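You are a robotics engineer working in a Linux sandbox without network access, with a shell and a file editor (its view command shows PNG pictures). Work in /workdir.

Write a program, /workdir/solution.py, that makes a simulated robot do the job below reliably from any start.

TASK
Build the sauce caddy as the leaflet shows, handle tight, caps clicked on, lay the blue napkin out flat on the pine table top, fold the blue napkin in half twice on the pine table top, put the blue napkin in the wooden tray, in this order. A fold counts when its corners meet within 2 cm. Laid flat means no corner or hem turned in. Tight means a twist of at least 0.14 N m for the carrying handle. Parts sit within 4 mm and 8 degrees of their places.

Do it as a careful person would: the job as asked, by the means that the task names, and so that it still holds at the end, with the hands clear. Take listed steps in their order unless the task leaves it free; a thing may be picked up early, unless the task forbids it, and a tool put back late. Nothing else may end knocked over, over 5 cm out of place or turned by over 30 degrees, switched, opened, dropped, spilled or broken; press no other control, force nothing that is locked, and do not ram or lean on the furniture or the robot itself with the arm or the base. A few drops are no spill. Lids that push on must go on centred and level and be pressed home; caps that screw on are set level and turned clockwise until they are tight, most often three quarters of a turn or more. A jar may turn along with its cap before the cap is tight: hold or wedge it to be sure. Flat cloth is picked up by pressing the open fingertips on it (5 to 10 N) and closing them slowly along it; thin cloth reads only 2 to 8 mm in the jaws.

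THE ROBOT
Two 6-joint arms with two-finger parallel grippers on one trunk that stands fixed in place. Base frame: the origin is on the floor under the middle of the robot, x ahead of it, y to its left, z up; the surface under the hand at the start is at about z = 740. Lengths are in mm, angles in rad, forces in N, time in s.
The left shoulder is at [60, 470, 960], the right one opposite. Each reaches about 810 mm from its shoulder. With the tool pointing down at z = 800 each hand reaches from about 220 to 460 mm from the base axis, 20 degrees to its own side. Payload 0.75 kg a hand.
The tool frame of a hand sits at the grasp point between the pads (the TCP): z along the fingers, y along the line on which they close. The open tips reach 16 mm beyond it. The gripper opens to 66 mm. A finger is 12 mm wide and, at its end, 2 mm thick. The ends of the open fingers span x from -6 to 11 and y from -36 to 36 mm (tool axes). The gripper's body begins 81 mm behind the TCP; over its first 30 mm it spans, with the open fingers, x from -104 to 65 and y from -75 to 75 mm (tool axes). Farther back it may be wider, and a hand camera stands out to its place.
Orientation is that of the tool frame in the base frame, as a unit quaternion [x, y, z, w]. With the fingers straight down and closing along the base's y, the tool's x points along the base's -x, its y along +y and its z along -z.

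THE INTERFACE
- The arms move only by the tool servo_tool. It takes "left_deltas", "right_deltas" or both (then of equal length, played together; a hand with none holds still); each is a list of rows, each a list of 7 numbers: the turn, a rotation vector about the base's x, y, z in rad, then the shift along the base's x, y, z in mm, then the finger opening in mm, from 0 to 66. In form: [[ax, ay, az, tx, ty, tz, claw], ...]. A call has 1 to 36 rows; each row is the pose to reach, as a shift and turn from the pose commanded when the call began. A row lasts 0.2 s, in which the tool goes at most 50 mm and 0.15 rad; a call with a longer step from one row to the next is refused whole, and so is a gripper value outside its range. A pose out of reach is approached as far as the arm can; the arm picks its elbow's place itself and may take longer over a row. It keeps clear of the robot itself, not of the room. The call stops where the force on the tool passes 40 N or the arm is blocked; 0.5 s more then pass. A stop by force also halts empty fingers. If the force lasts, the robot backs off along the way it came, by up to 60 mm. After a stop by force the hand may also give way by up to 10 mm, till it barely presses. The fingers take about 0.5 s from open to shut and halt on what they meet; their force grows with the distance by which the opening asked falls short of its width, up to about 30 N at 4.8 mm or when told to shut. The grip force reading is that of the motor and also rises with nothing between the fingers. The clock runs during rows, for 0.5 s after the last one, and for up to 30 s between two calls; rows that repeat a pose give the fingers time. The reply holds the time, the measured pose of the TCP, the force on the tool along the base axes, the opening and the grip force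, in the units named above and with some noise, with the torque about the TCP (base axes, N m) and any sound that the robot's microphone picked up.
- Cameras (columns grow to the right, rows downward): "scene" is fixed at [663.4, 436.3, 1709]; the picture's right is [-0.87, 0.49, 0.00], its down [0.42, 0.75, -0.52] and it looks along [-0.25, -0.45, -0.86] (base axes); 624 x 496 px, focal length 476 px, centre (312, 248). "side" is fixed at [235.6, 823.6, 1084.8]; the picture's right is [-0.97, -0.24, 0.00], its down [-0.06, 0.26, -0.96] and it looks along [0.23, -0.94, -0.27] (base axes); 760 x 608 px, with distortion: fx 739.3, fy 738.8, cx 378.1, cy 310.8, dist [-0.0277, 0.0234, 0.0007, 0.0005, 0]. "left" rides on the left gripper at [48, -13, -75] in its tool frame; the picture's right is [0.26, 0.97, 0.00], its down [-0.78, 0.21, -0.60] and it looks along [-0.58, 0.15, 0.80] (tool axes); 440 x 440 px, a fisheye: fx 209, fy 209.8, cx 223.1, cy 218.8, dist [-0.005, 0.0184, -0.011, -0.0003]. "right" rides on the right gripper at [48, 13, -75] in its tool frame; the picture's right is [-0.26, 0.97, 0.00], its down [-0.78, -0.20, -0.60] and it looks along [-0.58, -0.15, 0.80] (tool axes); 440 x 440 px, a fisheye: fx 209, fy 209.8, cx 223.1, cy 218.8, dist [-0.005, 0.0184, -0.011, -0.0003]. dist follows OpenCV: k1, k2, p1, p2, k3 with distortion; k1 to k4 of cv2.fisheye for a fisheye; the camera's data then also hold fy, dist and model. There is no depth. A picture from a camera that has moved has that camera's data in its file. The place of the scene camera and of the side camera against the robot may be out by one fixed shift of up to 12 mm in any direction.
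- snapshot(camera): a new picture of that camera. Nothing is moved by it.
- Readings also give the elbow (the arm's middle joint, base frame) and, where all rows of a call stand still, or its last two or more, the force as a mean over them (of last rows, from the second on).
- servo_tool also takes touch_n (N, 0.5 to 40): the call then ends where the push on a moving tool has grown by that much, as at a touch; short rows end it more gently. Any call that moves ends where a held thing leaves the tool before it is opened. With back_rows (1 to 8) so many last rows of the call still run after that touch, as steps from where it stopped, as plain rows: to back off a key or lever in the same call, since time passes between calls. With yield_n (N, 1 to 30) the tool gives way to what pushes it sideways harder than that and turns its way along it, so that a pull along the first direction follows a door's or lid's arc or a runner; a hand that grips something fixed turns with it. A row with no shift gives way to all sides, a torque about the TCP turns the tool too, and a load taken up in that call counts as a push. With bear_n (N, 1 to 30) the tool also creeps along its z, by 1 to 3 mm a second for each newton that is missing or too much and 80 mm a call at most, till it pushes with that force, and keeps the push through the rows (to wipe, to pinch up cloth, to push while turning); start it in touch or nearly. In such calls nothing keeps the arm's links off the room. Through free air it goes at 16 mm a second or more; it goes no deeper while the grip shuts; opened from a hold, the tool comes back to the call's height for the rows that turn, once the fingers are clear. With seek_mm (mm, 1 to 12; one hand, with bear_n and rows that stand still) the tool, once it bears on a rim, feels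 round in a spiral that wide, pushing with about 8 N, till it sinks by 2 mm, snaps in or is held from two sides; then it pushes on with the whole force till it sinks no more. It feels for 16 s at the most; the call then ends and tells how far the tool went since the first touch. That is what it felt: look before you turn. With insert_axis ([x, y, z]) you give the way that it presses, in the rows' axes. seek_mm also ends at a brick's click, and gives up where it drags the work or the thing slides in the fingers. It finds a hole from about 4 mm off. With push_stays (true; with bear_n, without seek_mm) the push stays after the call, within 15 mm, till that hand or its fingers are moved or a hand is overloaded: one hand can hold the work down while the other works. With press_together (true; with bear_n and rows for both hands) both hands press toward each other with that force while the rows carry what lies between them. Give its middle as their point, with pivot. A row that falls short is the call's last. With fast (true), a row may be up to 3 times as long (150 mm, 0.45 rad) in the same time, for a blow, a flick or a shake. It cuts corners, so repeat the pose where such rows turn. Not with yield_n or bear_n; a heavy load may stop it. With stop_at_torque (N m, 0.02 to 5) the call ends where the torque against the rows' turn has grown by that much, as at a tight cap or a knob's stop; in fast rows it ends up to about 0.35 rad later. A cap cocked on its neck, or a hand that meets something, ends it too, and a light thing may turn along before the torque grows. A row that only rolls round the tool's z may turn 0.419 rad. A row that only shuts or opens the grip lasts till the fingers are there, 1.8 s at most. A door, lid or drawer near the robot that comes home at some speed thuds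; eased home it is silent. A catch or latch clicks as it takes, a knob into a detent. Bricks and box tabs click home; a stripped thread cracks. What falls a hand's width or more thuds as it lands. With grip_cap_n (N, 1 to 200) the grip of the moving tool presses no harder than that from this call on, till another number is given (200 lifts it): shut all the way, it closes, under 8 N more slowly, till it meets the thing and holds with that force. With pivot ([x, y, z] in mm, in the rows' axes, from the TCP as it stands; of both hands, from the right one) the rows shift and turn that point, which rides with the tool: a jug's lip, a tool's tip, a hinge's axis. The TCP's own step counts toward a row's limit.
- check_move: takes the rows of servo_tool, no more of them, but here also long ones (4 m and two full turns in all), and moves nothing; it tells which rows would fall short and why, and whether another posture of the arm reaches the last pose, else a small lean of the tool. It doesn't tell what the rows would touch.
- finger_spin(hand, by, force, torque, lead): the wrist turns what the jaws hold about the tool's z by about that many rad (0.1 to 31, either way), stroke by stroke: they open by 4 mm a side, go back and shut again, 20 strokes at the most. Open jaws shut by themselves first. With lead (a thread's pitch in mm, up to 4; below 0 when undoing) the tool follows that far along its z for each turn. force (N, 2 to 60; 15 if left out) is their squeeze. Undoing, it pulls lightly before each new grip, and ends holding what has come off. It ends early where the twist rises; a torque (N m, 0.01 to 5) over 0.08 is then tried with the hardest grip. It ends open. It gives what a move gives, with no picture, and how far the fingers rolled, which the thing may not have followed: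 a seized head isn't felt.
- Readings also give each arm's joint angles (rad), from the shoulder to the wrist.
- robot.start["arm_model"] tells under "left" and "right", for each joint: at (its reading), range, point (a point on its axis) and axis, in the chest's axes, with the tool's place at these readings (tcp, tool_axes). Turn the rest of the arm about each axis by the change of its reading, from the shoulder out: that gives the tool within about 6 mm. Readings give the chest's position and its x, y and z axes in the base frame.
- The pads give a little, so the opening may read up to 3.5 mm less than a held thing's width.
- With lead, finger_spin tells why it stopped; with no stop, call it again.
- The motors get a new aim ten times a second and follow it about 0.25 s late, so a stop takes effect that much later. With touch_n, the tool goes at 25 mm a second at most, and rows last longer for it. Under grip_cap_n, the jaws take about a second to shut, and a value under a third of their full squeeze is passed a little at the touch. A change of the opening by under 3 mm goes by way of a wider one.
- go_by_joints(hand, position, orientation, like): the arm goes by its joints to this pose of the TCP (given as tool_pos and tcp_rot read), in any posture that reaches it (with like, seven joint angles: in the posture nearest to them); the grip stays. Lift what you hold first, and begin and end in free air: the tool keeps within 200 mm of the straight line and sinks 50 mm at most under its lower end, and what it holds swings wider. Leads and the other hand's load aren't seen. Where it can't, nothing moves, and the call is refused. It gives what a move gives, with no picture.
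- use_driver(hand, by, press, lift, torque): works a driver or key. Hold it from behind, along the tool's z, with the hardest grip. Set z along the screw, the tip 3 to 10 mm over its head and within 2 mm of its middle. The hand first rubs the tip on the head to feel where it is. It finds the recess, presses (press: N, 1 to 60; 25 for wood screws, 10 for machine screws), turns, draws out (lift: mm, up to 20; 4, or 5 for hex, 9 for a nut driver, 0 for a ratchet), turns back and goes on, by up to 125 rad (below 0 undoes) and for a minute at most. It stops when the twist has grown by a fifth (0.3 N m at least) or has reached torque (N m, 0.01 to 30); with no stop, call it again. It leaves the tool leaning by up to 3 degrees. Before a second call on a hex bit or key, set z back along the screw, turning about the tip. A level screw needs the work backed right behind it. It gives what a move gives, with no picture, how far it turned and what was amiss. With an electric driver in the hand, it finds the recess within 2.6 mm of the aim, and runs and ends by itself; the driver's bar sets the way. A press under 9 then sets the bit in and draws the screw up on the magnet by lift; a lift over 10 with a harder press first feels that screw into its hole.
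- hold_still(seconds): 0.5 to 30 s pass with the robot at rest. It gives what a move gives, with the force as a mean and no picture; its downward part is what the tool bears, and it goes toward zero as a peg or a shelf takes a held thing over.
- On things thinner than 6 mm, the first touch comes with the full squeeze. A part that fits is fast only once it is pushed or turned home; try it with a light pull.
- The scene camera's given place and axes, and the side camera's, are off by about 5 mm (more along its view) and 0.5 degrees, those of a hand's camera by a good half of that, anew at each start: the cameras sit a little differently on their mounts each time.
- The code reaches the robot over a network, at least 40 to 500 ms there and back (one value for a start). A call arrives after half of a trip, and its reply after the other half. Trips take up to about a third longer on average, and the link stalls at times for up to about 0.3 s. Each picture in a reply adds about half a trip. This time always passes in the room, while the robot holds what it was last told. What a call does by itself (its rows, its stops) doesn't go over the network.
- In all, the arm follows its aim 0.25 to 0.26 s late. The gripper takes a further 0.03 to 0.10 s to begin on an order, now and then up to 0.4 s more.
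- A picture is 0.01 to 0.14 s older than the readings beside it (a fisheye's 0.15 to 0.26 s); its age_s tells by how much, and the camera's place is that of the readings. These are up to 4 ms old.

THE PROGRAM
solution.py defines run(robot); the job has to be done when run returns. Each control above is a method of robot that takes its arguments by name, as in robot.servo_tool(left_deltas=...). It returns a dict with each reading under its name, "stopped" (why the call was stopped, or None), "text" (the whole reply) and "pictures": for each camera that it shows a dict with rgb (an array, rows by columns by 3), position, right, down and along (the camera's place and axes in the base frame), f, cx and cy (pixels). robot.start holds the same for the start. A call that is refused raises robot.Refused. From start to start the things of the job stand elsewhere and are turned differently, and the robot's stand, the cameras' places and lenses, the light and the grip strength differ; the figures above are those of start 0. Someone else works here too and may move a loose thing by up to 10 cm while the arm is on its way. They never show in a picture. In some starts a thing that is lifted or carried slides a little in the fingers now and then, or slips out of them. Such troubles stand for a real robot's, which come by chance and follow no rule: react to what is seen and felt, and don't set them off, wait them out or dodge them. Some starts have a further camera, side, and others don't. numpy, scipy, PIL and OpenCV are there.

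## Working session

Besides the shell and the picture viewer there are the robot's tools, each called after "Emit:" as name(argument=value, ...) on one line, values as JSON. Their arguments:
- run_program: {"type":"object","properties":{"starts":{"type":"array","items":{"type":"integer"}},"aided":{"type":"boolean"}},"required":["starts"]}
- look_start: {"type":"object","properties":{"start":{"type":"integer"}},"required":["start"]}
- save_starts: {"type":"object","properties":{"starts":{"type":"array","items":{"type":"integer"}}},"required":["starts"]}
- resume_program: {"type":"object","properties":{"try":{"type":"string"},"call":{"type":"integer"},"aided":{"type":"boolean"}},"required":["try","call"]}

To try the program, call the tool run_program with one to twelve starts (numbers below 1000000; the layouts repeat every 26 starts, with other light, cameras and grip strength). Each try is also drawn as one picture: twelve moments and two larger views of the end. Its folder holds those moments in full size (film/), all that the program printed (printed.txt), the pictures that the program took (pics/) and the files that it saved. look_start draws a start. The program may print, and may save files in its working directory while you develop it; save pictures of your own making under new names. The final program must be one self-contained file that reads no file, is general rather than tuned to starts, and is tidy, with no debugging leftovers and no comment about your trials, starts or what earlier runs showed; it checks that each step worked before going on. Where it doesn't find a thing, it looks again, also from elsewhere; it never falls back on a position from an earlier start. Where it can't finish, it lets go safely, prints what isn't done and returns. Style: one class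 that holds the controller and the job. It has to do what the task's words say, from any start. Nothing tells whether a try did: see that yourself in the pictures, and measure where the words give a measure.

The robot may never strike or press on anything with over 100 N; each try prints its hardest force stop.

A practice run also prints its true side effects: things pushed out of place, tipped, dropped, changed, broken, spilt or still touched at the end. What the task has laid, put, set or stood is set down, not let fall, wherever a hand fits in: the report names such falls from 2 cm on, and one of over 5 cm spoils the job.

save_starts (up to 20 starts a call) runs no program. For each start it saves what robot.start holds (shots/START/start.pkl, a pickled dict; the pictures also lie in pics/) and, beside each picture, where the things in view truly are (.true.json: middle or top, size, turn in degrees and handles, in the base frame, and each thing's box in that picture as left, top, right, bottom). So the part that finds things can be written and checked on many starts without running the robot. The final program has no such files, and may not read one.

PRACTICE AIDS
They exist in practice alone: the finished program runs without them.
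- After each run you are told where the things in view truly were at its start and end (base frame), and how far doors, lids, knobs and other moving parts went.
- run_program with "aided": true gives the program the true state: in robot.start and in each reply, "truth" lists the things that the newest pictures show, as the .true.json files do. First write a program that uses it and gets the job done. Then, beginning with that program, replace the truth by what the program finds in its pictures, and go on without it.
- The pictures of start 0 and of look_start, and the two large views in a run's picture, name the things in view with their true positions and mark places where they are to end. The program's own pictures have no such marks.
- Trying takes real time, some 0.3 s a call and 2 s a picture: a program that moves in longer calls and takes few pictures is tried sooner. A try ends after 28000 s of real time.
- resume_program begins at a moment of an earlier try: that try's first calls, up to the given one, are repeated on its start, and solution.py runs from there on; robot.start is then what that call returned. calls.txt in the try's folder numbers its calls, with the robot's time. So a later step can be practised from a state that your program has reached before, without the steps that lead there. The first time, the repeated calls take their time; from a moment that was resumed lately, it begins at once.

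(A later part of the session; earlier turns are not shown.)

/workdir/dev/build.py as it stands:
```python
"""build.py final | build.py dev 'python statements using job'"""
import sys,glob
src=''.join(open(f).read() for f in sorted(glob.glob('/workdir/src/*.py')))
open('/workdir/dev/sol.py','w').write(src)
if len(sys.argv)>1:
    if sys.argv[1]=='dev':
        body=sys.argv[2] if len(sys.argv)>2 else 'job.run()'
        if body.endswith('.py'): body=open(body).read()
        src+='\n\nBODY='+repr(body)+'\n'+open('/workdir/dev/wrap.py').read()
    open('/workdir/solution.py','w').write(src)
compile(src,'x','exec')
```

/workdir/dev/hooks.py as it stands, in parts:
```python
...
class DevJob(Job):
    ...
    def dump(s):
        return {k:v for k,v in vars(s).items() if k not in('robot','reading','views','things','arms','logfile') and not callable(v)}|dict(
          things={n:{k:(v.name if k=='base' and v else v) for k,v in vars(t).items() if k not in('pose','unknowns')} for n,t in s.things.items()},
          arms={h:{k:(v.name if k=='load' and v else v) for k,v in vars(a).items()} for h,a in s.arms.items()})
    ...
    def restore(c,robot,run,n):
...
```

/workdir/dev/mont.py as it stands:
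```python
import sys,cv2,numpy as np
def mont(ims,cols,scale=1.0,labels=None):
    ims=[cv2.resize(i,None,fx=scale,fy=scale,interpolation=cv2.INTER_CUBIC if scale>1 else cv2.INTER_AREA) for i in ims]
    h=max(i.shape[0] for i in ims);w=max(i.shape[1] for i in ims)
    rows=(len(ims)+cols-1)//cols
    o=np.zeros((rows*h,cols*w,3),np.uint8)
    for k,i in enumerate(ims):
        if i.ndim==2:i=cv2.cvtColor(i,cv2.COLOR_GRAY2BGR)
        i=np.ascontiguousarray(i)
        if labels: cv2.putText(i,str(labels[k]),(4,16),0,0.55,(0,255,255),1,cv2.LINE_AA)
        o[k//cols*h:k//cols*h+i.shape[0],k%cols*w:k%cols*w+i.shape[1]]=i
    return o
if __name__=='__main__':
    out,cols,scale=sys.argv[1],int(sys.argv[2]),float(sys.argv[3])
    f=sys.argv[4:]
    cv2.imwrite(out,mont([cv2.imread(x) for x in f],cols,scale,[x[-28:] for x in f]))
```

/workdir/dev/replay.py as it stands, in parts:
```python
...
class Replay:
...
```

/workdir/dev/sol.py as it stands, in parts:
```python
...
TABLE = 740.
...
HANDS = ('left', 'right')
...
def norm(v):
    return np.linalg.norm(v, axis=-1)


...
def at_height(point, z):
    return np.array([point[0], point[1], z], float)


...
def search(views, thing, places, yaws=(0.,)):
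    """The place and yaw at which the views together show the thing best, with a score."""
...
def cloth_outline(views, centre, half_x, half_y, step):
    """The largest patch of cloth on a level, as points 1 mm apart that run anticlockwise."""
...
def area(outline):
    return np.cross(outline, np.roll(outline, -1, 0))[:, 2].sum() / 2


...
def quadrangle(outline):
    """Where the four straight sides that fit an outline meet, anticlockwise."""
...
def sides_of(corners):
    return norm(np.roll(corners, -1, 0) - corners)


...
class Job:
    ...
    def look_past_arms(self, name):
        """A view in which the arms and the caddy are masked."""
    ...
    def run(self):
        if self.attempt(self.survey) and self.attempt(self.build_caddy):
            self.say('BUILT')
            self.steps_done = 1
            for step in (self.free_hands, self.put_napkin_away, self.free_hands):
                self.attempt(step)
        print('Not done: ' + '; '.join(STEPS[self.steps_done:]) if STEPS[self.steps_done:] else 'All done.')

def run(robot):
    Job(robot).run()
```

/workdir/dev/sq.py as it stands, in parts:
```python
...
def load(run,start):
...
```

View /workdir/v/a.png

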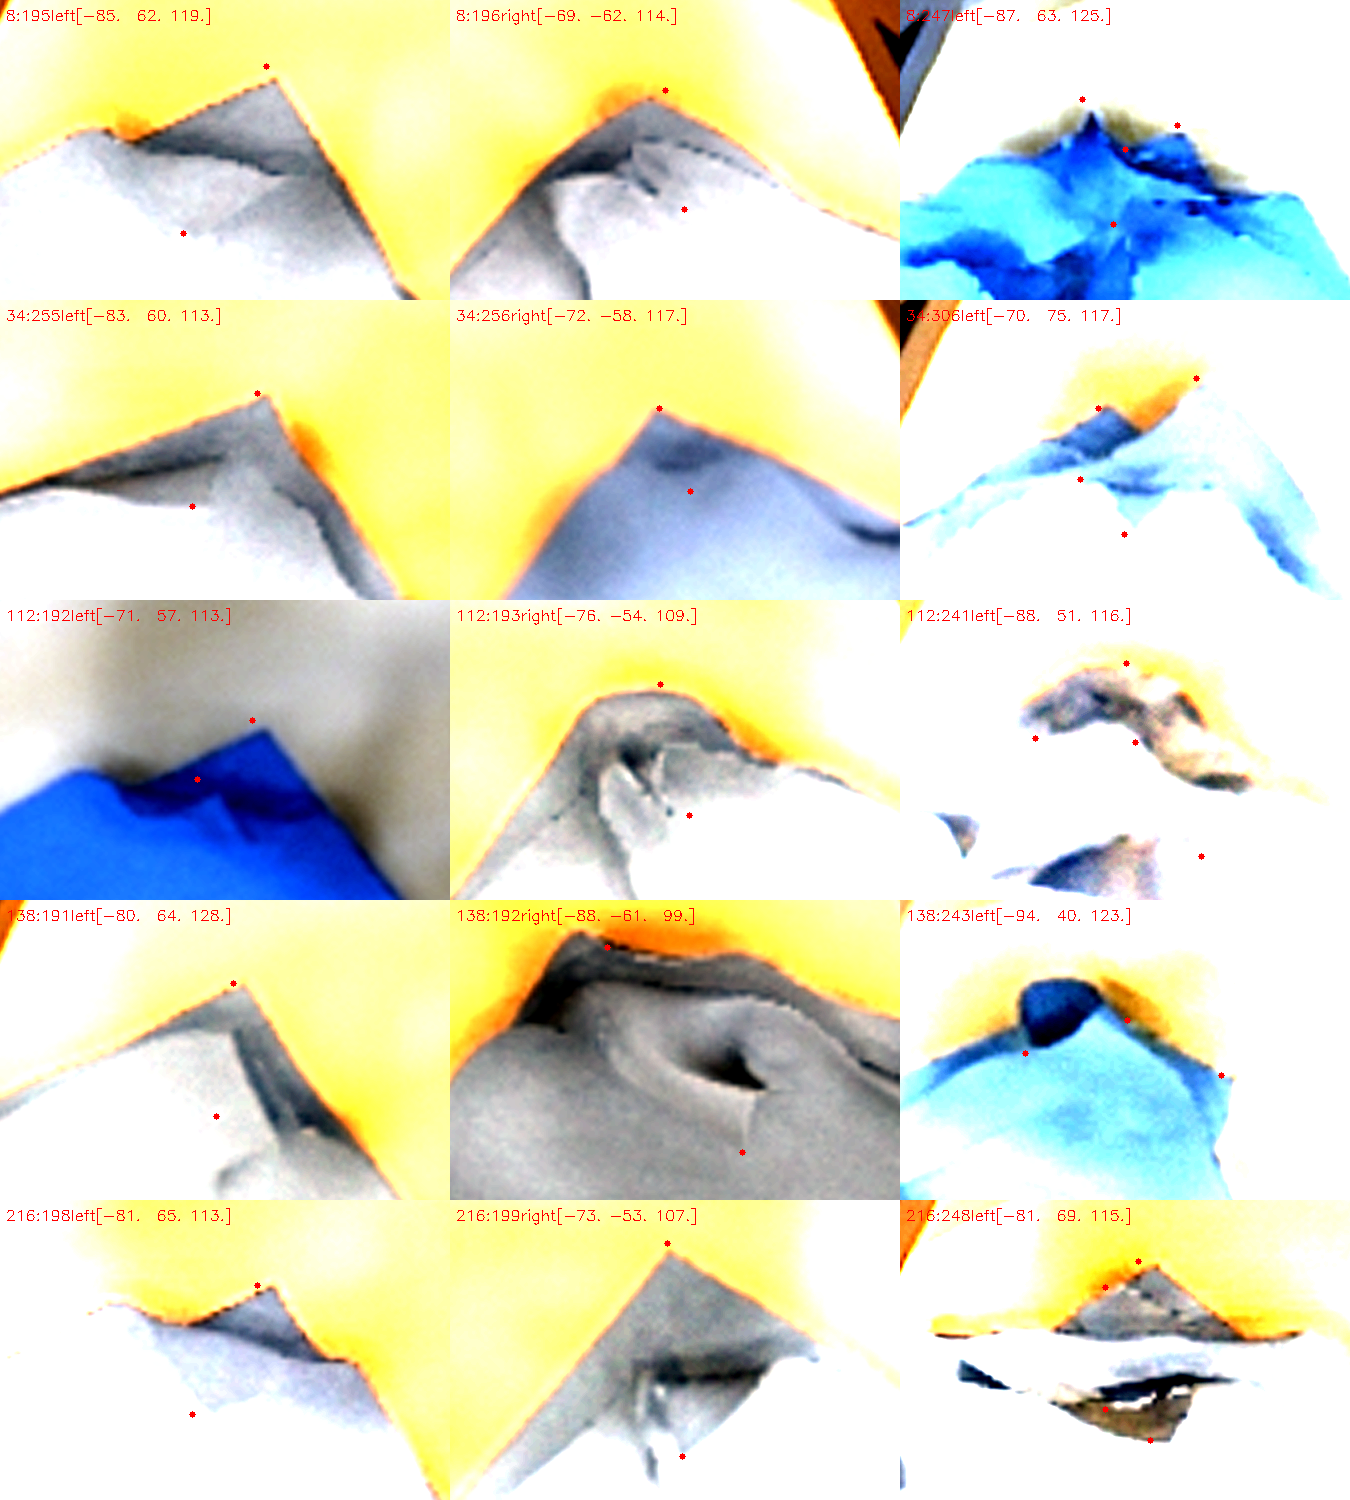

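```bash
cd /workdir/dev; for r in 79 80; do python3 fs.py $r | grep "==\|flat\|fold_across" | cut -c1-200; done; awk '/def fold_across/{p=1} /def measure_corners|def fold_along/{p=0} p' src_bak11/85_napkin.py; awk '/def fold\(/{p=1} /def fold_across/{p=0} p' src_bak11/85_napkin.py
```

```text
== 8
  flat z[0,9,5,0] s[288,290,287,288]
  fold_across A @168 down [[-10,-9,-10],[-14,-5,-27]] off [[1,-8,-4],[7,-4,-10]] fl9
== 34
  flat z[3,6,2,2] s[282,289,294,294]
  fold_across B @166 down [[-10,-6,-16],[-34,-10,-3]] off [[8,-3,-6],[-24,-13,-8]] fl14
== 86
  flat z[0,9,0,-2] s[278,287,284,282]
  fold_across B @192 down [[-15,24,-4],[-25,11,-19]] off [[-12,26,-4],[9,-1,-1]] fl20
== 112
  flat z[0,14,0,5] s[292,280,293,291]
  fold_across A @171 down [[-15,-6,-6],[-12,-3,-5]] off [[22,-2,-3],[-1,-4,-1]] fl8
== 138
  flat z[0,0,1,1] s[290,291,288,293]
  fold_across B @165 down [[-19,-1,-6],[-7,-10,-1]] off [[-4,3,-14],[0,-3,-1]] fl8
== 164
  flat z[0,1,0,0] s[287,288,288,290]
  fold_across A @165 down [[-12,1,-6],[-10,-9,1]] off [[-2,-4,-1],[4,-9,1]] fl8
== 190
  flat z[0,0,1,7] s[288,283,281,287]
  fold_across B @175 down [[-13,-4,-6],[-12,-10,1]] off [[-4,-4,0],[-2,-9,0]] fl11
== 242
  flat z[0,0,3,0] s[291,289,289,284]
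  fold_across B @167 down [[-21,-11,-10],[-7,-7,-12]] off [[-8,-5,4],[4,-7,-1]] fl12
== 34
  flat z[0,6,-2,6] s[280,283,282,288]
  fold_across B @231 down [[-26,-6,0],[-25,-4,3]] off [[3,10,-23],[-11,-10,2]] fl12
== 60
  flat z[0,0,2,0] s[289,289,281,289]
  fold_across A @165 down [[-25,0,-15],[-18,3,-3]] off [[-10,8,-10],[-15,0,3]] fl16
== 86
  flat z[1,12,2,0] s[292,279,289,288]
  fold_across B @214 down [[-13,-4,-9],[-21,3,-14]] off [[-7,-6,-5],[-5,-7,-11]] fl7
== 112
  flat z[1,0,0,0] s[288,255,270,287]
  fold_across A @215 down [[-35,8,-4],[-1,24,-8]] off [[-12,9,-1],[23,22,-8]] fl8
== 138
  flat z[0,0,0,0] s[288,272,274,276]
  fold_across B @168 down [[-32,0,-17],[-39,0,-1]] off [[-19,10,-12],[-38,0,-1]] fl10
== 164
  flat z[3,2,0,0] s[284,285,290,290]
  fold_across A @170 down [[-12,-9,-13],[-17,-3,-7]] off [[4,-5,-11],[-5,-8,-9]] fl10
== 190
  flat z[0,0,0,10] s[274,289,281,274]
  fold_across B @250 down [[-12,-7,3],[-27,12,-3]] off [[-4,2,0],[-14,4,-3]] fl5
== 216
  flat z[0,0,3,7] s[288,288,286,282]
  fold_across A @159 down [[-18,-5,-14],[-28,-9,0]] off [[-6,5,-10],[-22,-11,4]] fl7
== 242
  flat z[0,0,0,2] s[286,291,291,291]
  fold_across B @152 down [[-14,-11,-9],[-25,-2,-8]] off [[-4,-1,-13],[-14,-1,-5]] fl7
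== 294
  flat z[0,0,0,5] s[288,286,292,288]
  fold_across B @201 down [[-23,-5,-6],[-15,-5,-4]] off [[-13,-4,-1],[-12,-11,1]] fl7
    def fold_across(self, corners):
        """Takes the near corners up, draws the cloth out away from the robot, and half of it back."""
        def ways(*stations):
            ends = [inside(target, depth, 0) for target, depth in zip(targets, held)]
            frame = (np.mean(ends, 0), rot_z(bearing(ends[0] - ends[1]) - np.pi / 2))
            half = min(span, norm(ends[0] - ends[1]) - P['narrow']) / 2
            return {hand: [compose(frame, (np.array([x, SIDE[hand] * half, z]), rots[hand]))
                           for x, z in stations] for hand in HANDS}

        if not self.take({hand: fold_spot(corner_of(corners, -FAR, LEFT * SIDE[hand])) for hand in HANDS}):
            return False
        rots = self.lift(HANDS, 120) and self.hang_out(self.bench - FAR * 150)
        if not rots:
            return False
        self.tauten()
        span, held = self.span(), (14, 14)
        for _ in range(3):
            targets = [cloth_corner(self.bench + (-115, SIDE[hand] * FLAT / 2, 2), -FAR, -SIDE[hand]) for hand in HANDS]
            if not (self.lead(ways((-85, 310)), rest=3)
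                    and self.lead(ways((20, 255), (150, 150), (192, 128), (240, 70), (272, 14)), .5)):
                return False
            self.hang('far')
            farthest = [self.fingertips(hand) for hand in HANDS]
            if not self.lead(ways((240, 58), (155, 125)), .4, rest=2):
                return False
            self.hang('half')
            share = self.measure_corners(targets)
            self.say('FREE', round(share, 2), norm(targets[0].pos - targets[1].pos).round())
            if share > P['share'] and abs(norm(targets[0].pos - targets[1].pos) - FLAT) < 14:
                break
        self.say('LENGTH', [norm(tip - target.pos).round() for tip, target in zip(farthest, targets)])
        held = [np.clip(FLAT - norm(tip - target.pos), 14, 45) for tip, target in zip(farthest, targets)]
        if not self.lead(ways((80, 108), (40, 72)), .35, rest=2):
            return False
        self.measure_corners(targets)
        self.hang('back')
        if not (self.lead(ways((14, 34), (3, 16)), .3, rest=2) and self.lead(ways((0, 7)), .3)):
            return False
        self.hang('down')
        self.release(HANDS, dict.fromkeys(HANDS, np.r_[0, 0, 0, FAR * P['anchor']]))
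        self.hang('off')
        self.napkin = self.bench
        self.smooth_corners({hand: stroke_spot(target, depth + 14) for hand, target, depth in zip(HANDS, targets, held)})
        return True
```

```bash
cd /workdir/dev; python3 build.py; cat > ol.py <<'E'
"""ol.py run...: cache outlines of top views"""
from replay import *
import re
from multiprocessing import Pool
def one(d):
    if os.path.exists(d+'/ol.pkl'):return
    out=[];ev=[];run=d.split('/')[-1]
    S={};f=open(d+'/states.pkl','rb')
    rb=Replay(d)
    for l in open(d+'/log.txt'):
        if m:=re.search(r' > (spread|smooth_corners|fold_across|fold_along|swivel|trail|fold)\b ?(.{0,5})',l):ev.append(m[1]+(m[2].strip() if m[1]=='spread' else ''))
        elif m:=re.search(r'STEP (\w+)',l):ev.append(m[1])
        elif 'HANG smoothed' in l:ev.append('sm')
        elif m:=re.search(r'HANG taut (\[\[.*?\]\])',l):ev.append('held%s'%''.join(map(str,sorted(np.argsort(-np.array(eval(m[1]))[:,2])[:2]))))
        elif m:=re.search(r'^(\d+) t(\d+) NAP view (\[\[.*?\]\]) open (\d+)',l):
            n=int(m[1]);C=np.array(eval(m[3]),float);op=int(m[4])
            if op>80 or any(e.startswith(('fold','swivel')) for e in ev) or (out and out[-1]['ev'] and 'fold_along' in out[-1]['ev']):
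                j=DevJob.restore(rb,run,n-3);j.logfile='/dev/null';rb.n=n-3
                for _,_,r in rb.L[:rb.n+1]:j.reading.update(r)
                vs=[j.look_past_arms(x) for x in('scene',*HANDS)]
                o=cloth_outline(vs,at_height(C.mean(0),TABLE+2),230,230,2)
                out.append(dict(run=run,n=n,t=int(m[2]),C=C,open=op,o=o,ev=ev))
            ev=[]
    pickle.dump(out,open(d+'/ol.pkl','wb'))
D=[d for r in sys.argv[1:] for d in glob.glob(f'/workdir/runs/{int(r):03d}_start*')]
Pool(2).map(one,D,1)
E
time python3 ol.py 79 80 88
cat > os_.py <<'E'
from sol import *
import glob,pickle,sys
f=lambda a:' '.join('%3d'%x for x in np.round(a))
for r in sys.argv[1:]:
  for d in sorted(glob.glob(f'/workdir/runs/{int(r):03d}_start*/ol.pkl'),key=lambda d:int(d.split('start')[1].split('/')[0])):
    for v in pickle.load(open(d,'rb')):
        if v['open']<=80:continue
        o,C=v['o'],v['C'];Q=quadrangle(o);ix=norm(C[:,None,:2]-Q[:,:2]).argmin(1)
        ch=norm(o[:,None]-Q).min(0)[ix];e=(C-Q[ix])[:,:2];e=e-np.median(e,0)
        print(v['run'][:3],v['run'][9:].ljust(3),v['t'],'+' if area(C)>0 else '-',v['open'],'ch',f(ch),'| true',f(norm(e)),'| z',f(C[:,2]-741),'| s',f(np.sort(sides_of(Q))),'a%d'%area(o)**.5,' '.join(e for e in v['ev'] if e!='smooth_corners').replace('spread','sp'))
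E
python3 os_.py 79 80 88
```

```text
079 8   313 - 97 ch   1   6   2  15 | true   7   4   7  11 | z   1   9   9   0 | s 284 286 286 286 a285 sp(-1) held03
079 8   357 - 98 ch   2   7   0   7 | true   4   6   6   5 | z   0   9   5   0 | s 281 287 288 290 a286 sm sm
079 34  250 - 86 ch  39   7   5   0 | true  51   1   1   3 | z   0   3   0   2 | s 236 285 285 289 a268 sp(-1) held03
079 34  303 - 97 ch   9   6  10   4 | true   2   6   7   2 | z   0   7   2   2 | s 282 284 285 296 a285 sp(1) held12
079 34  345 - 98 ch   4   3   5   4 | true   2   2   5   6 | z   3   6   2   2 | s 283 284 287 293 a286 sm sm
079 60  599 - 96 ch   0   8   2  10 | true   7   8   7  16 | z   1   0   6   7 | s 279 284 287 289 a284 sp(-1) held03
079 86  429 - 94 ch   1   4   6  16 | true   6   9   2   9 | z   0  12   0   0 | s 276 283 283 289 a281 sp(1) held23
079 86  478 - 95 ch   2   5   9  12 | true   8   7   8  11 | z   0   9   0  -2 | s 275 283 283 295 a282 sm sm
079 112 348 - 95 ch   9   3   0   6 | true   7   2   2   1 | z   0  16   0   4 | s 278 284 286 286 a283 sp(-1) held01
079 112 388 - 97 ch   6   0   0   8 | true   7   2   5   2 | z   0  14   0   5 | s 279 283 288 296 a286 sm sm
079 138 253 - 81 ch   3  59   5   9 | true  18  75  71  24 | z   0   0   0   0 | s 174 287 321 322 a260 sp(1) held12
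079 138 305 - 96 ch  10   6   2   7 | true   9   3   3   7 | z   0   0   2   1 | s 282 284 284 288 a283 sp(-1) held03
079 138 343 - 96 ch   3   5   4   2 | true   8   5   5   4 | z   0   0   1   1 | s 282 283 284 292 a284 sm sm
079 164 302 - 96 ch  14   4   4  14 | true  18   3   5  13 | z   0   0   0   0 | s 277 283 286 288 a282 sp(-1) held03
079 164 340 - 96 ch   5   4   1   4 | true   7   9   5   6 | z   0   1   0   0 | s 278 283 284 287 a283 sm sm
079 190 324 - 96 ch   9   2   1   4 | true  10   2   3   5 | z   0   0   2   8 | s 275 281 288 289 a282 sp(-1) held03
079 190 367 - 97 ch   3   9   3   1 | true   8  13   1   1 | z   0   0   1   7 | s 277 281 286 293 a284 sm sm
079 216 382 - 92 ch  14  11  13  13 | true   6   9   6  12 | z   0   0  12  25 | s 256 281 285 289 a275 sp(-1) held03
079 216 570 - 93 ch   7  20   3  11 | true   4  13   3   9 | z  11   0   6   1 | s 277 278 285 287 a280 sp(1) held01
079 242 353 - 97 ch   5  13   5  13 | true   6   8   1  13 | z   0   0   6   0 | s 280 280 290 291 a284 sp(1) held12
079 242 405 - 96 ch   2   7   3   7 | true  11   2   2   2 | z   0   0   3   0 | s 280 281 286 292 a284 sm sm
079 268 302 - 88 ch   1   5   4   9 | true  10   9  32   7 | z   0   0   0  13 | s 255 261 286 286 a271 sp(1) held12
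079 294 525 - 95 ch   3   6   4  13 | true   5   6   5  10 | z   0   0   0   4 | s 280 281 290 290 a284 sp(-1) held01
079 294 565 - 98 ch   3   3   2   4 | true   8   8   2   1 | z   0   0   0   4 | s 281 283 290 294 a286 sm sm
080 8   267 - 83 ch  29  13   5   2 | true  43  46   3   3 | z   0   2   0  10 | s 252 253 277 278 a262 sp(-1) held03
080 8   362 - 89 ch  14  10  14  14 | true   6  25  20  14 | z   0   0   2  15 | s 245 275 288 299 a273 sp(1) held23
080 8   591 + 85 ch   1  30   9   4 | true   3  34   3   9 | z   0  28   4   0 | s 228 278 285 295 a268 sp(1) held23
080 34  338 - 94 ch  22   5   4   5 | true  30   5   2   2 | z   0   0   0   7 | s 275 285 288 289 a282 sp(-1) held03
080 34  379 - 97 ch  19   5   7   2 | true  22   0   3   1 | z   0   0   0   6 | s 281 284 284 293 a284 sm sm
080 34  441 - 96 ch   9  16  14   3 | true   1  12  10   2 | z   0   5   0   7 | s 283 283 286 293 a284 sp(1) held12
080 34  479 - 96 ch  10   8   1   5 | true   2  10   1   2 | z   0   6  -2   6 | s 276 283 287 292 a284 sm sm
080 60  322 - 96 ch   4  15   2   4 | true   8   8   4   2 | z   0   0   3   0 | s 285 285 286 289 a285 sp(1) held12
080 60  366 - 96 ch   5  10   0   4 | true   5   7   2   4 | z   0   0   2   0 | s 283 285 285 287 a284 sm sm
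080 86  434 - 98 ch  14   7   2   9 | true   3   9   3   5 | z   7  16   3   0 | s 285 287 287 291 a286 sp(-1) held01
080 86  478 - 97 ch   7   6   2   5 | true  11   4   3   3 | z   1  12   2   0 | s 284 284 287 289 a285 sm sm
080 112 328 - 91 ch  21  21   6  15 | true  36  43   8   8 | z   0   0   2   1 | s 268 276 283 294 a276 sp(-1) held01
080 112 370 - 92 ch  12  18   3   7 | true  13  37   2   2 | z   2   0   0   0 | s 276 278 284 286 a279 sm sm
080 112 450 - 97 ch   5  14  13   9 | true   4  31   4   8 | z   4   0   1   0 | s 280 285 287 294 a284 sp(1) held23
080 112 493 - 96 ch   5  16   5   5 | true   8  30   1   1 | z   1   0   0   0 | s 282 284 287 288 a284 sm sm
080 138 316 - 94 ch   3  26  13  11 | true   9  15   6  15 | z   0  -1   0   0 | s 283 286 286 287 a282 sp(1) held12
080 138 354 - 94 ch   5  14   6  10 | true   8  18   4   9 | z   0   0   0   0 | s 283 284 286 286 a283 sm sm
080 164 311 - 97 ch   2   3   2  13 | true   3   3   7   8 | z   6   1   0   1 | s 286 286 287 290 a286 sp(-1) held03
080 164 351 - 97 ch   4   5   2   5 | true   2   2   4   4 | z   3   2   0   0 | s 284 286 286 289 a285 sm sm
080 190 439 - 91 ch  21   4   8  18 | true   9   8  10  38 | z   0   0   0   0 | s 241 286 296 305 a277 sp(-1) held03
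080 190 508 - 97 ch  12  14  11  11 | true   9  12   7  13 | z   0  -1   0  10 | s 283 287 288 289 a285 sp(1) held01
080 190 548 - 97 ch   5   9   8  11 | true   2   5   2  13 | z   0   0   0  10 | s 281 285 287 294 a285 sm sm
080 216 324 - 97 ch   1  15   3  10 | true   6  13   6  11 | z   0   0   2  15 | s 285 285 286 291 a286 sp(1) held12
080 216 366 - 96 ch   3   6   1   7 | true   7   3   2   3 | z   0   0   3   7 | s 283 285 285 288 a284 sm sm
080 242 340 - 97 ch   4   5   4   5 | true   4   8   5   6 | z   0   0   0   3 | s 280 286 286 289 a284 sp(-1) held03
080 242 387 - 97 ch   2   7   3   4 | true   6   6   4   3 | z   0   0   0   2 | s 282 284 286 290 a285 sm sm
080 268 321 - 93 ch  28  28   4   6 | true  45  36  13  20 | z   0   0   1   8 | s 272 284 285 290 a279 sp(-1) held03
080 268 361 - 92 ch  28  25   4   7 | true  49  34  15  20 | z   2   0   1   5 | s 274 282 285 289 a278 sm sm
080 268 420 - 97 ch   6  23   6  10 | true   3  40   2   9 | z   0   0   7   8 | s 283 288 291 291 a286 sp(1) held23
080 268 460 - 96 ch   6  26   6   6 | true   4  40   3   4 | z   0   0   3   6 | s 282 288 288 289 a284 sm sm
080 268 529 + 84 ch   2  22   4   2 | true  14  39  14  23 | z   1  15   0  10 | s 246 251 289 289 a266 sp(-1) held03
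080 268 619 + 81 ch   5  22  22   3 | true  21  35  21  20 | z   1  15   0  11 | s 240 243 278 286 a258 sp(1) held23
080 294 386 - 98 ch   0   7  10   3 | true   6   9   2   3 | z   0   0   0   6 | s 283 286 288 292 a286 sp(-1) held03
080 294 426 - 97 ch   0   3   7   5 | true   5   4   4   2 | z   0   0   0   5 | s 283 285 288 290 a286 sm sm
088 8   318 - 97 ch   1   6   1  11 | true  13   4   4   4 | z   0   7   0   0 | s 280 282 290 291 a285 sp(1) held12
088 8   336 - 97 ch   1   6   0   5 | true  11   4   5   2 | z   0   6   0   0 | s 283 284 285 286 a284 sm
088 34  433 + 98 ch   4   7   9   4 | true   5   4   5   2 | z   3   0   0   0 | s 283 289 289 290 a287 sp(-1) held12
088 34  435 + 98 ch   4   8   9   4 | true   5   4   4   2 | z   3   0   0   0 | s 283 289 289 290 a287 
088 60  343 - 92 ch  10  19   3  26 | true   2  23   2  37 | z   2  27   0   0 | s 270 272 292 293 a277 sp(-1) held03
088 60  365 - 94 ch   4  20   3  19 | true   2  21   2  37 | z   2  28   0   0 | s 273 276 290 292 a280 sm
088 60  421 - 94 ch   4   9  13  24 | true   4   4   4  46 | z   2  27   7   0 | s 274 274 291 297 a281 sp(1) held23
088 60  440 - 93 ch   1   3  12  22 | true   1   1  10  38 | z   2  18   4   0 | s 268 281 288 297 a281 sm
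088 60  539 - 92 ch   6   7   9  21 | true   6   4   7  37 | z   0  21   3   0 | s 277 279 286 289 a281 sp(-1) held01
088 60  558 - 95 ch   0   1   9  22 | true   0   0  14  33 | z   0  11   3   0 | s 278 281 282 292 a283 sm
088 86  595 - 96 ch   0  14   6   9 | true   5  18   5  17 | z   0   0   0  10 | s 277 285 287 288 a283 sp(-1) held23
088 112 339 - 95 ch   7   0   2   9 | true   3   4   3   7 | z   0  11   3   8 | s 277 283 285 289 a283 sp(-1) held03
088 112 359 - 95 ch   4   1   2   6 | true   6   4   5   3 | z   0  11   3   8 | s 281 283 286 286 a284 sm
088 138 300 - 96 ch  11   9   6  15 | true  19   3   2   8 | z   0  14   0   0 | s 281 285 289 290 a284 sp(-1) held03
088 138 302 - 96 ch  10  10   6  15 | true  19   3   2   8 | z   0  14   0   0 | s 281 287 289 290 a284 
088 164 327 - 83 ch  19   3   5   5 | true   7   6   7  43 | z   3   8   0  11 | s 189 286 303 305 a263 sp(-1) held03
088 164 385 - 95 ch   3  12   4   1 | true   3   7   8   3 | z   1  13   0   4 | s 269 285 287 295 a283 sp(1) held01
088 164 402 - 95 ch   4  13   5   0 | true   3   7   8   3 | z   0  13   0   1 | s 266 285 287 293 a282 sm
088 164 434 - 93 ch  17  12   4   5 | true  10  12   4   5 | z  11  13   0   0 | s 279 280 281 286 a280 
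088 164 452 - 97 ch  18  10   5   3 | true  10  11   4   4 | z  11  13   0   0 | s 281 283 288 289 a284 sm
088 164 532 - 90 ch  14   9   9  20 | true   9  10   3  12 | z  11  13   0   3 | s 248 286 287 289 a275 sp(-1) held23
088 164 584 - 96 ch  11   3   7  14 | true   7   1   1  10 | z   0   6   0   5 | s 279 283 287 289 a283 sp(1) held01
088 190 336 - 95 ch   8  26   7   5 | true   6  43   2   2 | z   8   0  15   0 | s 268 285 285 295 a281 sp(-1) held01
088 190 338 - 95 ch   7  26   7   3 | true   6  42   2   2 | z   8   0  15   0 | s 268 285 285 294 a281 
088 190 397 - 95 ch   0  25   2  16 | true   6  42   6  16 | z   2   0  12   0 | s 277 280 286 287 a281 sp(1) held03
088 190 399 - 95 ch   0  25   2  17 | true   6  42   6  17 | z   2   0  12   0 | s 278 280 287 287 a281 
088 190 459 + 87 ch   1  26   9   3 | true   9  52  14  19 | z   3  10  14   0 | s 239 265 286 288 a267 sp(-1) held23
088 190 554 + 81 ch  12  24   9  11 | true  25  54  25  30 | z   6  12   6   3 | s 233 252 281 289 a260 sp(1) held03
088 216 344 - 95 ch  10  10   1  15 | true   7   7   3  11 | z   0   0   0   0 | s 283 285 287 288 a284 sp(-1) held03
088 216 366 - 97 ch   4  10   0   5 | true   7   9   2   5 | z   0   0   0   1 | s 283 286 287 288 a285 sm
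088 268 460 - 95 ch  15  10   3   3 | true  13   4   2   2 | z   0  11   2   0 | s 272 284 286 293 a282 sp(1) held01
088 268 479 - 95 ch  14  10   0   3 | true   9   6   4   3 | z   0  11   4   1 | s 270 282 287 293 a282 sm
088 268 528 - 97 ch   5   6   1  11 | true   3   3   3   4 | z   0  10  11   0 | s 285 285 289 289 a286 sp(-1) held23
088 268 547 - 96 ch   6   6   3   6 | true   1   3   1   5 | z   0  10   8   0 | s 283 285 285 291 a286 sm
088 294 359 - 90 ch  17  47   1   6 | true  30  74  10  30 | z   0   0   0   1 | s 258 283 288 293 a275 sp(-1) held03
088 294 466 - 96 ch   8  13  10  15 | true   6  23   6   8 | z   0  -1   0   3 | s 285 285 286 286 a283 sp(1) held23
088 294 469 - 96 ch   7  14   9  16 | true   5  23   5   8 | z   0  -1   0   3 | s 285 285 286 287 a283 
088 294 529 + 88 ch   1   8   9   2 | true   9  12   9  22 | z   7  11   0   8 | s 245 266 289 291 a271 sp(-1) held03
real	0m8.026s
user	0m14.240s
sys	0m1.076s
```

```bash
cd /workdir/dev; L(){ awk -v a=$2 -v b=$3 '$1>=a && $1<=b' ../runs/088_start$1/log.txt | grep -v "measure tray\|area\|settle\|= swing\|> swing\|NAP" | sed "s/, /,/g; s/  */ /g" | cut -c1-230; }; echo 242; L 242 112 260; echo 268; L 268 91 116; echo 86; L 86 150 170; grep -h "STOP" ../runs/088_start{34,60,190,294,8,112,138,216}/log.txt | grep -v touch_n | cut -c1-200
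```

```text
242
115 t280 LANDED {'right': [5.2,3.3,1.4,-0.001]}
116 t289 SHUT {'right': [28.9,14.4,2.0,0.253]}
117 t290 = pinch True gaps 2.2 1.9
117 t290 = take True gaps 2.2 1.9
117 t290 > spread (1)
123 t308 HANG taut [[433,-40,885],[411,-177,1074],[413,67,968],[436,150,1045]] [] tips [ 420. 134. 1077.] [ 420. -157. 1078.] span 291.2 Fy -5.1 4.6 g 2.2 1.9
125 t319 = spread True gaps 2.2 1.9
126 t319 HANG spread [[510,-62,741],[283,-187,751],[398,61,741],[316,147,742]] [] tips [295. 125. 753.] [ 295. -169. 747.] span 293.9 Fy -2.5 2.1 g 2.2 1.9
128 t323 HANG open [[510,-62,741],[255,-173,740],[400,62,741],[316,147,742]] [] tips [286. 134. 748.] [ 283. -175. 741.] span 309.3 Fy -2.2 1.2 g 30.6 29.5
131 t327 HANG pressed [[510,-62,741],[255,-169,748],[400,62,741],[316,147,742]] [] tips [281. 140. 752.] [ 279. -178. 749.] span 317.9 Fy -1.0 -0.5 g 30.6 29.5
132 t330 > give_up_hold ()
136 t337 FLAW 207.54145547620143 [274. 285. 81. 298.]
136 t337 PAIR 1.64 [[263.0,-171.0],[508.0,-60.0]] 5.708836170081413
136 t337 > take ({right:rec,left:rec})
136 t337 > hover ({right:rec,left:rec})
138 t347 = hover True gaps 30.2 29.5
139 t347 AIM right [ 0.1 -6.7 0. ] -4.9 dip 0.03 30.0 12.0
140 t347 AIM left [0.6 1.4 0. ] -0.2 dip 0.02 30.0 12.0
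140 t347 > pinch ({right:rec,left:rec})
149 t363 LANDED {'right': [2.2,0.7,-2.4,0.037],'left': [6.5,-9.9,2.5,0.021]}
150 t365 < servo_tool {'bear_n': 8} ['left hand out of reach,approached as far as the arm can: row 2 (row 2: joint 2 at its end (1 is at the shoulder); short by 1.0 mm and 0.017 rad)']
151 t366 < servo_tool {'bear_n': 8} ['left hand out of reach,approached as far as the arm can: row 2 (row 2: joint 2 at its end (1 is at the shoulder); short by 2.0 mm and 0.017 rad)']
152 t368 < servo_tool {'bear_n': 8} STOP ['left hand out of reach,approached as far as the arm can: row 3 (row 3: joint 2 at its end (1 is at the shoulder); short by 2.0 mm and 0.017 rad)','stopped in row 4 (right hand): the force
153 t370 < servo_tool {'bear_n': 8} ['left hand out of reach,approached as far as the arm can: row 3 (row 3: joint 2 at its end (1 is at the shoulder); short by 1.0 mm and 0.017 rad)']
153 t370 SHUT {'right': [7.2,7.0,-1.7,0.202],'left': [-3.5,-1.0,2.1,0.095]}
154 t371 < servo_tool {} STOP ['stopped in row 1 (right hand): the force on the tool passed its limit at 45 N (the readings are from after the stop)']
154 t371 = pinch False gaps 0.2 3.0
156 t373 AIM left [-6.2 9.2 0. ] 8.2 dip 0.04 37.0 12.0
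156 t373 > pinch ({left:rec})
163 t385 LANDED {'left': [5.4,1.3,2.2,0.031]}
164 t389 SHUT {'left': [-6.0,12.0,2.0,0.173]}
165 t391 = pinch True gaps 1.6 0.0
165 t391 = take True gaps 1.6 0.0
165 t391 > spread (-1)
166 t392 < servo_tool {} STOP ['stopped in row 4 (right hand): the held thing left the tool']
166 t392 = spread False gaps 1.6 0.0
166 t392 > give_up_hold ()
174 t408 FLAW 223.3924344347716 [265. 66. 313. 292.]
174 t408 PAIR 2.03 [[271.0,125.0],[264.0,-163.0]] 0.9173075239364722
174 t408 > take ({left:rec,right:rec})
174 t408 > hover ({left:rec,right:rec})
176 t420 = hover True gaps 30.0 29.7
177 t420 AIM left [3. 1.9 0. ] 1.4 dip 0.03 30.0 12.0
178 t420 AIM right [-1.8 -5. 0. ] -4.7 dip 0.03 30.0 12.0
178 t420 > pinch ({left:rec,right:rec})
183 t431 LANDED {'left': [1.4,-0.8,-1.1,0.029],'right': [0.7,1.6,-0.6,0.032]}
184 t434 SHUT {'left': [16.7,-6.8,-1.5,0.203],'right': [18.2,7.4,-0.8,0.206]}
185 t436 = pinch True gaps 2.2 1.8
185 t436 = take True gaps 2.2 1.8
185 t436 > spread (1)
191 t453 HANG taut [[449,-35,899],[419,-163,1080],[423,100,968],[434,167,975]] [('32',68)] tips [ 421. 157. 1082.] [ 418. -166. 1066.] span 323.2 Fy -4.8 5.6 g 2.2 1.8
193 t464 = spread True gaps 2.0 1.8
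194 t464 HANG spread [[478,-75,745],[292,-181,761],[392,77,741],[389,187,741]] [] tips [294. 146. 747.] [ 295. -186. 746.] span 331.7 Fy -3.9 3.1 g 2.0 1.8
196 t468 HANG open [[475,-76,745],[274,-150,744],[397,86,742],[386,193,741]] [] tips [283. 155. 741.] [ 288. -193. 742.] span 347.9 Fy -2.0 3.3 g 29.7 29.5
199 t472 HANG pressed [[475,-76,745],[274,-150,744],[397,86,742],[390,194,741]] [] tips [279. 160. 747.] [ 282. -200. 746.] span 360.2 Fy -1.4 0.1 g 29.9 30.5
200 t475 > give_up_hold ()
204 t483 FLAW 168.76196782793778 [281. 120. 291. 217.]
204 t483 PAIR 2.23 [[475.0,-76.0],[391.0,190.0]] 3.0455280980291644
204 t483 > take ({right:rec,left:rec})
204 t483 > hover ({right:rec,left:rec})
206 t491 = hover True gaps 29.5 30.1
207 t491 AIM right [ 1.7 -3.2 0. ] -3.1 dip 0.03 30.0 12.0
208 t491 AIM left [1.4 1.8 0. ] -2.2 dip 0.03 30.0 12.0
208 t491 > pinch ({right:rec,left:rec})
213 t501 LANDED {'right': [4.6,5.2,0.8,0.026],'left': [-0.3,-0.5,0.3,0.033]}
214 t509 SHUT {'right': [-5.3,5.8,1.3,0.199],'left': [-9.0,-9.9,0.4,0.199]}
215 t511 = pinch False gaps 2.0 0.2
217 t513 AIM right [9.8 1.2 0. ] -7.8 dip 0.05 37.0 12.0
217 t513 > pinch ({right:rec})
221 t521 LANDED {'right': [2.0,1.8,1.3,0.047]}
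222 t529 SHUT {'right': [-7.4,3.7,0.7,0.243]}
223 t530 = pinch False gaps 2.0 0.1
225 t533 AIM right [1.6 2.2 0. ] -0.2 dip -0.0 44.0 12.0
225 t533 > pinch ({right:rec})
229 t541 LANDED {'right': [2.5,3.2,1.2,-0.001]}
230 t546 SHUT {'right': [-5.0,-1.6,0.2,0.236]}
231 t548 = pinch False gaps 2.0 0.1
233 t550 AIM right [-10.5 4.4 0. ] 11.2 dip 0.03 51.0 12.0
233 t550 > pinch ({right:rec})
237 t558 LANDED {'right': [0.9,0.3,1.2,0.03]}
238 t567 SHUT {'right': [-19.5,0.2,0.2,0.324]}
239 t568 = pinch False gaps 2.0 0.0
240 t571 = take False gaps 2.0 57.7
240 t571 > give_up_hold ()
248 t584 Traceback (most recent call last):
248 t584 END real 1198 cpu 30
268
91 t190 FLAW 205.5375541537623 [227. 83. 254. 95.]
91 t190 PAIR 0.67 [[350.0,90.0],[332.0,-125.0]] 0.9635018723312714
91 t190 > take ({left:rec,right:rec})
91 t190 > hover ({left:rec,right:rec})
93 t199 = hover True gaps 29.9 30.0
94 t199 AIM left [ 9.5 19.1 0. ] -16.4 dip 0.03 30.0 12.0
95 t199 AIM right [-3.6 -2.5 0. ] -4.3 dip 0.03 30.0 12.0
95 t199 > pinch ({left:rec,right:rec})
100 t207 LANDED {'left': [0.6,-1.5,0.0,0.027],'right': [0.4,0.5,-1.0,0.024]}
101 t211 SHUT {'left': [12.0,-16.0,-1.3,0.196],'right': [17.9,5.7,-0.8,0.206]}
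102 t213 = pinch True gaps 1.0 1.2
102 t213 = take True gaps 1.0 1.2
102 t213 > spread (1)
104 t218 = spread False gaps 0.7 1.0
104 t218 > give_up_hold ()
104 t218 > trail (right)
106 t224 < servo_tool {} STOP ['stopped in row 13 (left hand): the arm was blocked (hand on the other arm)']
106 t224 = trail False gaps 0.7 0.9
107 t226 < servo_tool {} ["right hand out of reach,approached as far as the arm can: row 10 (row 10: the arm can't take that pose from this posture; short by 18.0 mm and 0.0 ra"]
116 t239 FLAW 207.05047985102158 [131. 82. 131. 133.]
116 t239 > take_by_tip (arr)
116 t239 > take ({left:rec})
116 t239 > hover ({left:rec})
86
151 t365 LANDED {'right': [2.3,2.4,0.9,0.032],'left': [1.5,0.5,-2.2,0.026]}
152 t368 SHUT {'right': [-4.3,4.4,1.0,0.183],'left': [6.4,-16.3,-1.9,0.196]}
153 t370 = pinch True gaps 1.4 1.4
153 t370 = take True gaps 1.4 1.4
153 t370 > spread (-1)
158 t383 HANG taut [[375,135,817],[383,-107,805],[417,-140,1076],[415,131,1082]] [] tips [ 418. 130. 1081.] [ 414. -141. 1077.] span 271.5 Fy -4.3 5.9 g 1.4 1.3
159 t386 < servo_tool {} STOP ['stopped in row 5 (right hand): the held thing left the tool']
159 t386 = spread False gaps 1.4 0.2
159 t386 > give_up_hold ()
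159 t386 > trail (left)
161 t392 = trail False gaps 1.4 0.2
162 t396 < servo_tool {} STOP ['stopped in row 14 (left hand): the force on the tool passed its limit at 40 N (the readings are from after the stop) (hand on the other arm)']
131 t278   < servo_tool {} STOP ['stopped in row 4 (left hand): the held thing left the tool']
167 t340   < servo_tool {'bear_n': 8} STOP ['stopped in row 5 (left hand): the force on the tool passed its limit at 40 N (the readings are from after the stop)']
132 t283   < servo_tool {'bear_n': 8} STOP ['left hand out of reach, approached as far as the arm can: row 3 (row 3: joint 2 at its end (1 is at the shoulder); short by 1.0 mm and 0.017 rad)', 'stoppe
247 t482   < servo_tool {} STOP ['stopped in row 4 (left hand): the held thing left the tool']
255 t495   < servo_tool {'bear_n': 8} STOP ['stopped in row 11 (left hand): the held thing left the tool']
272 t571   < servo_tool {} STOP ['stopped in row 12 (left hand): the held thing left the tool']
```

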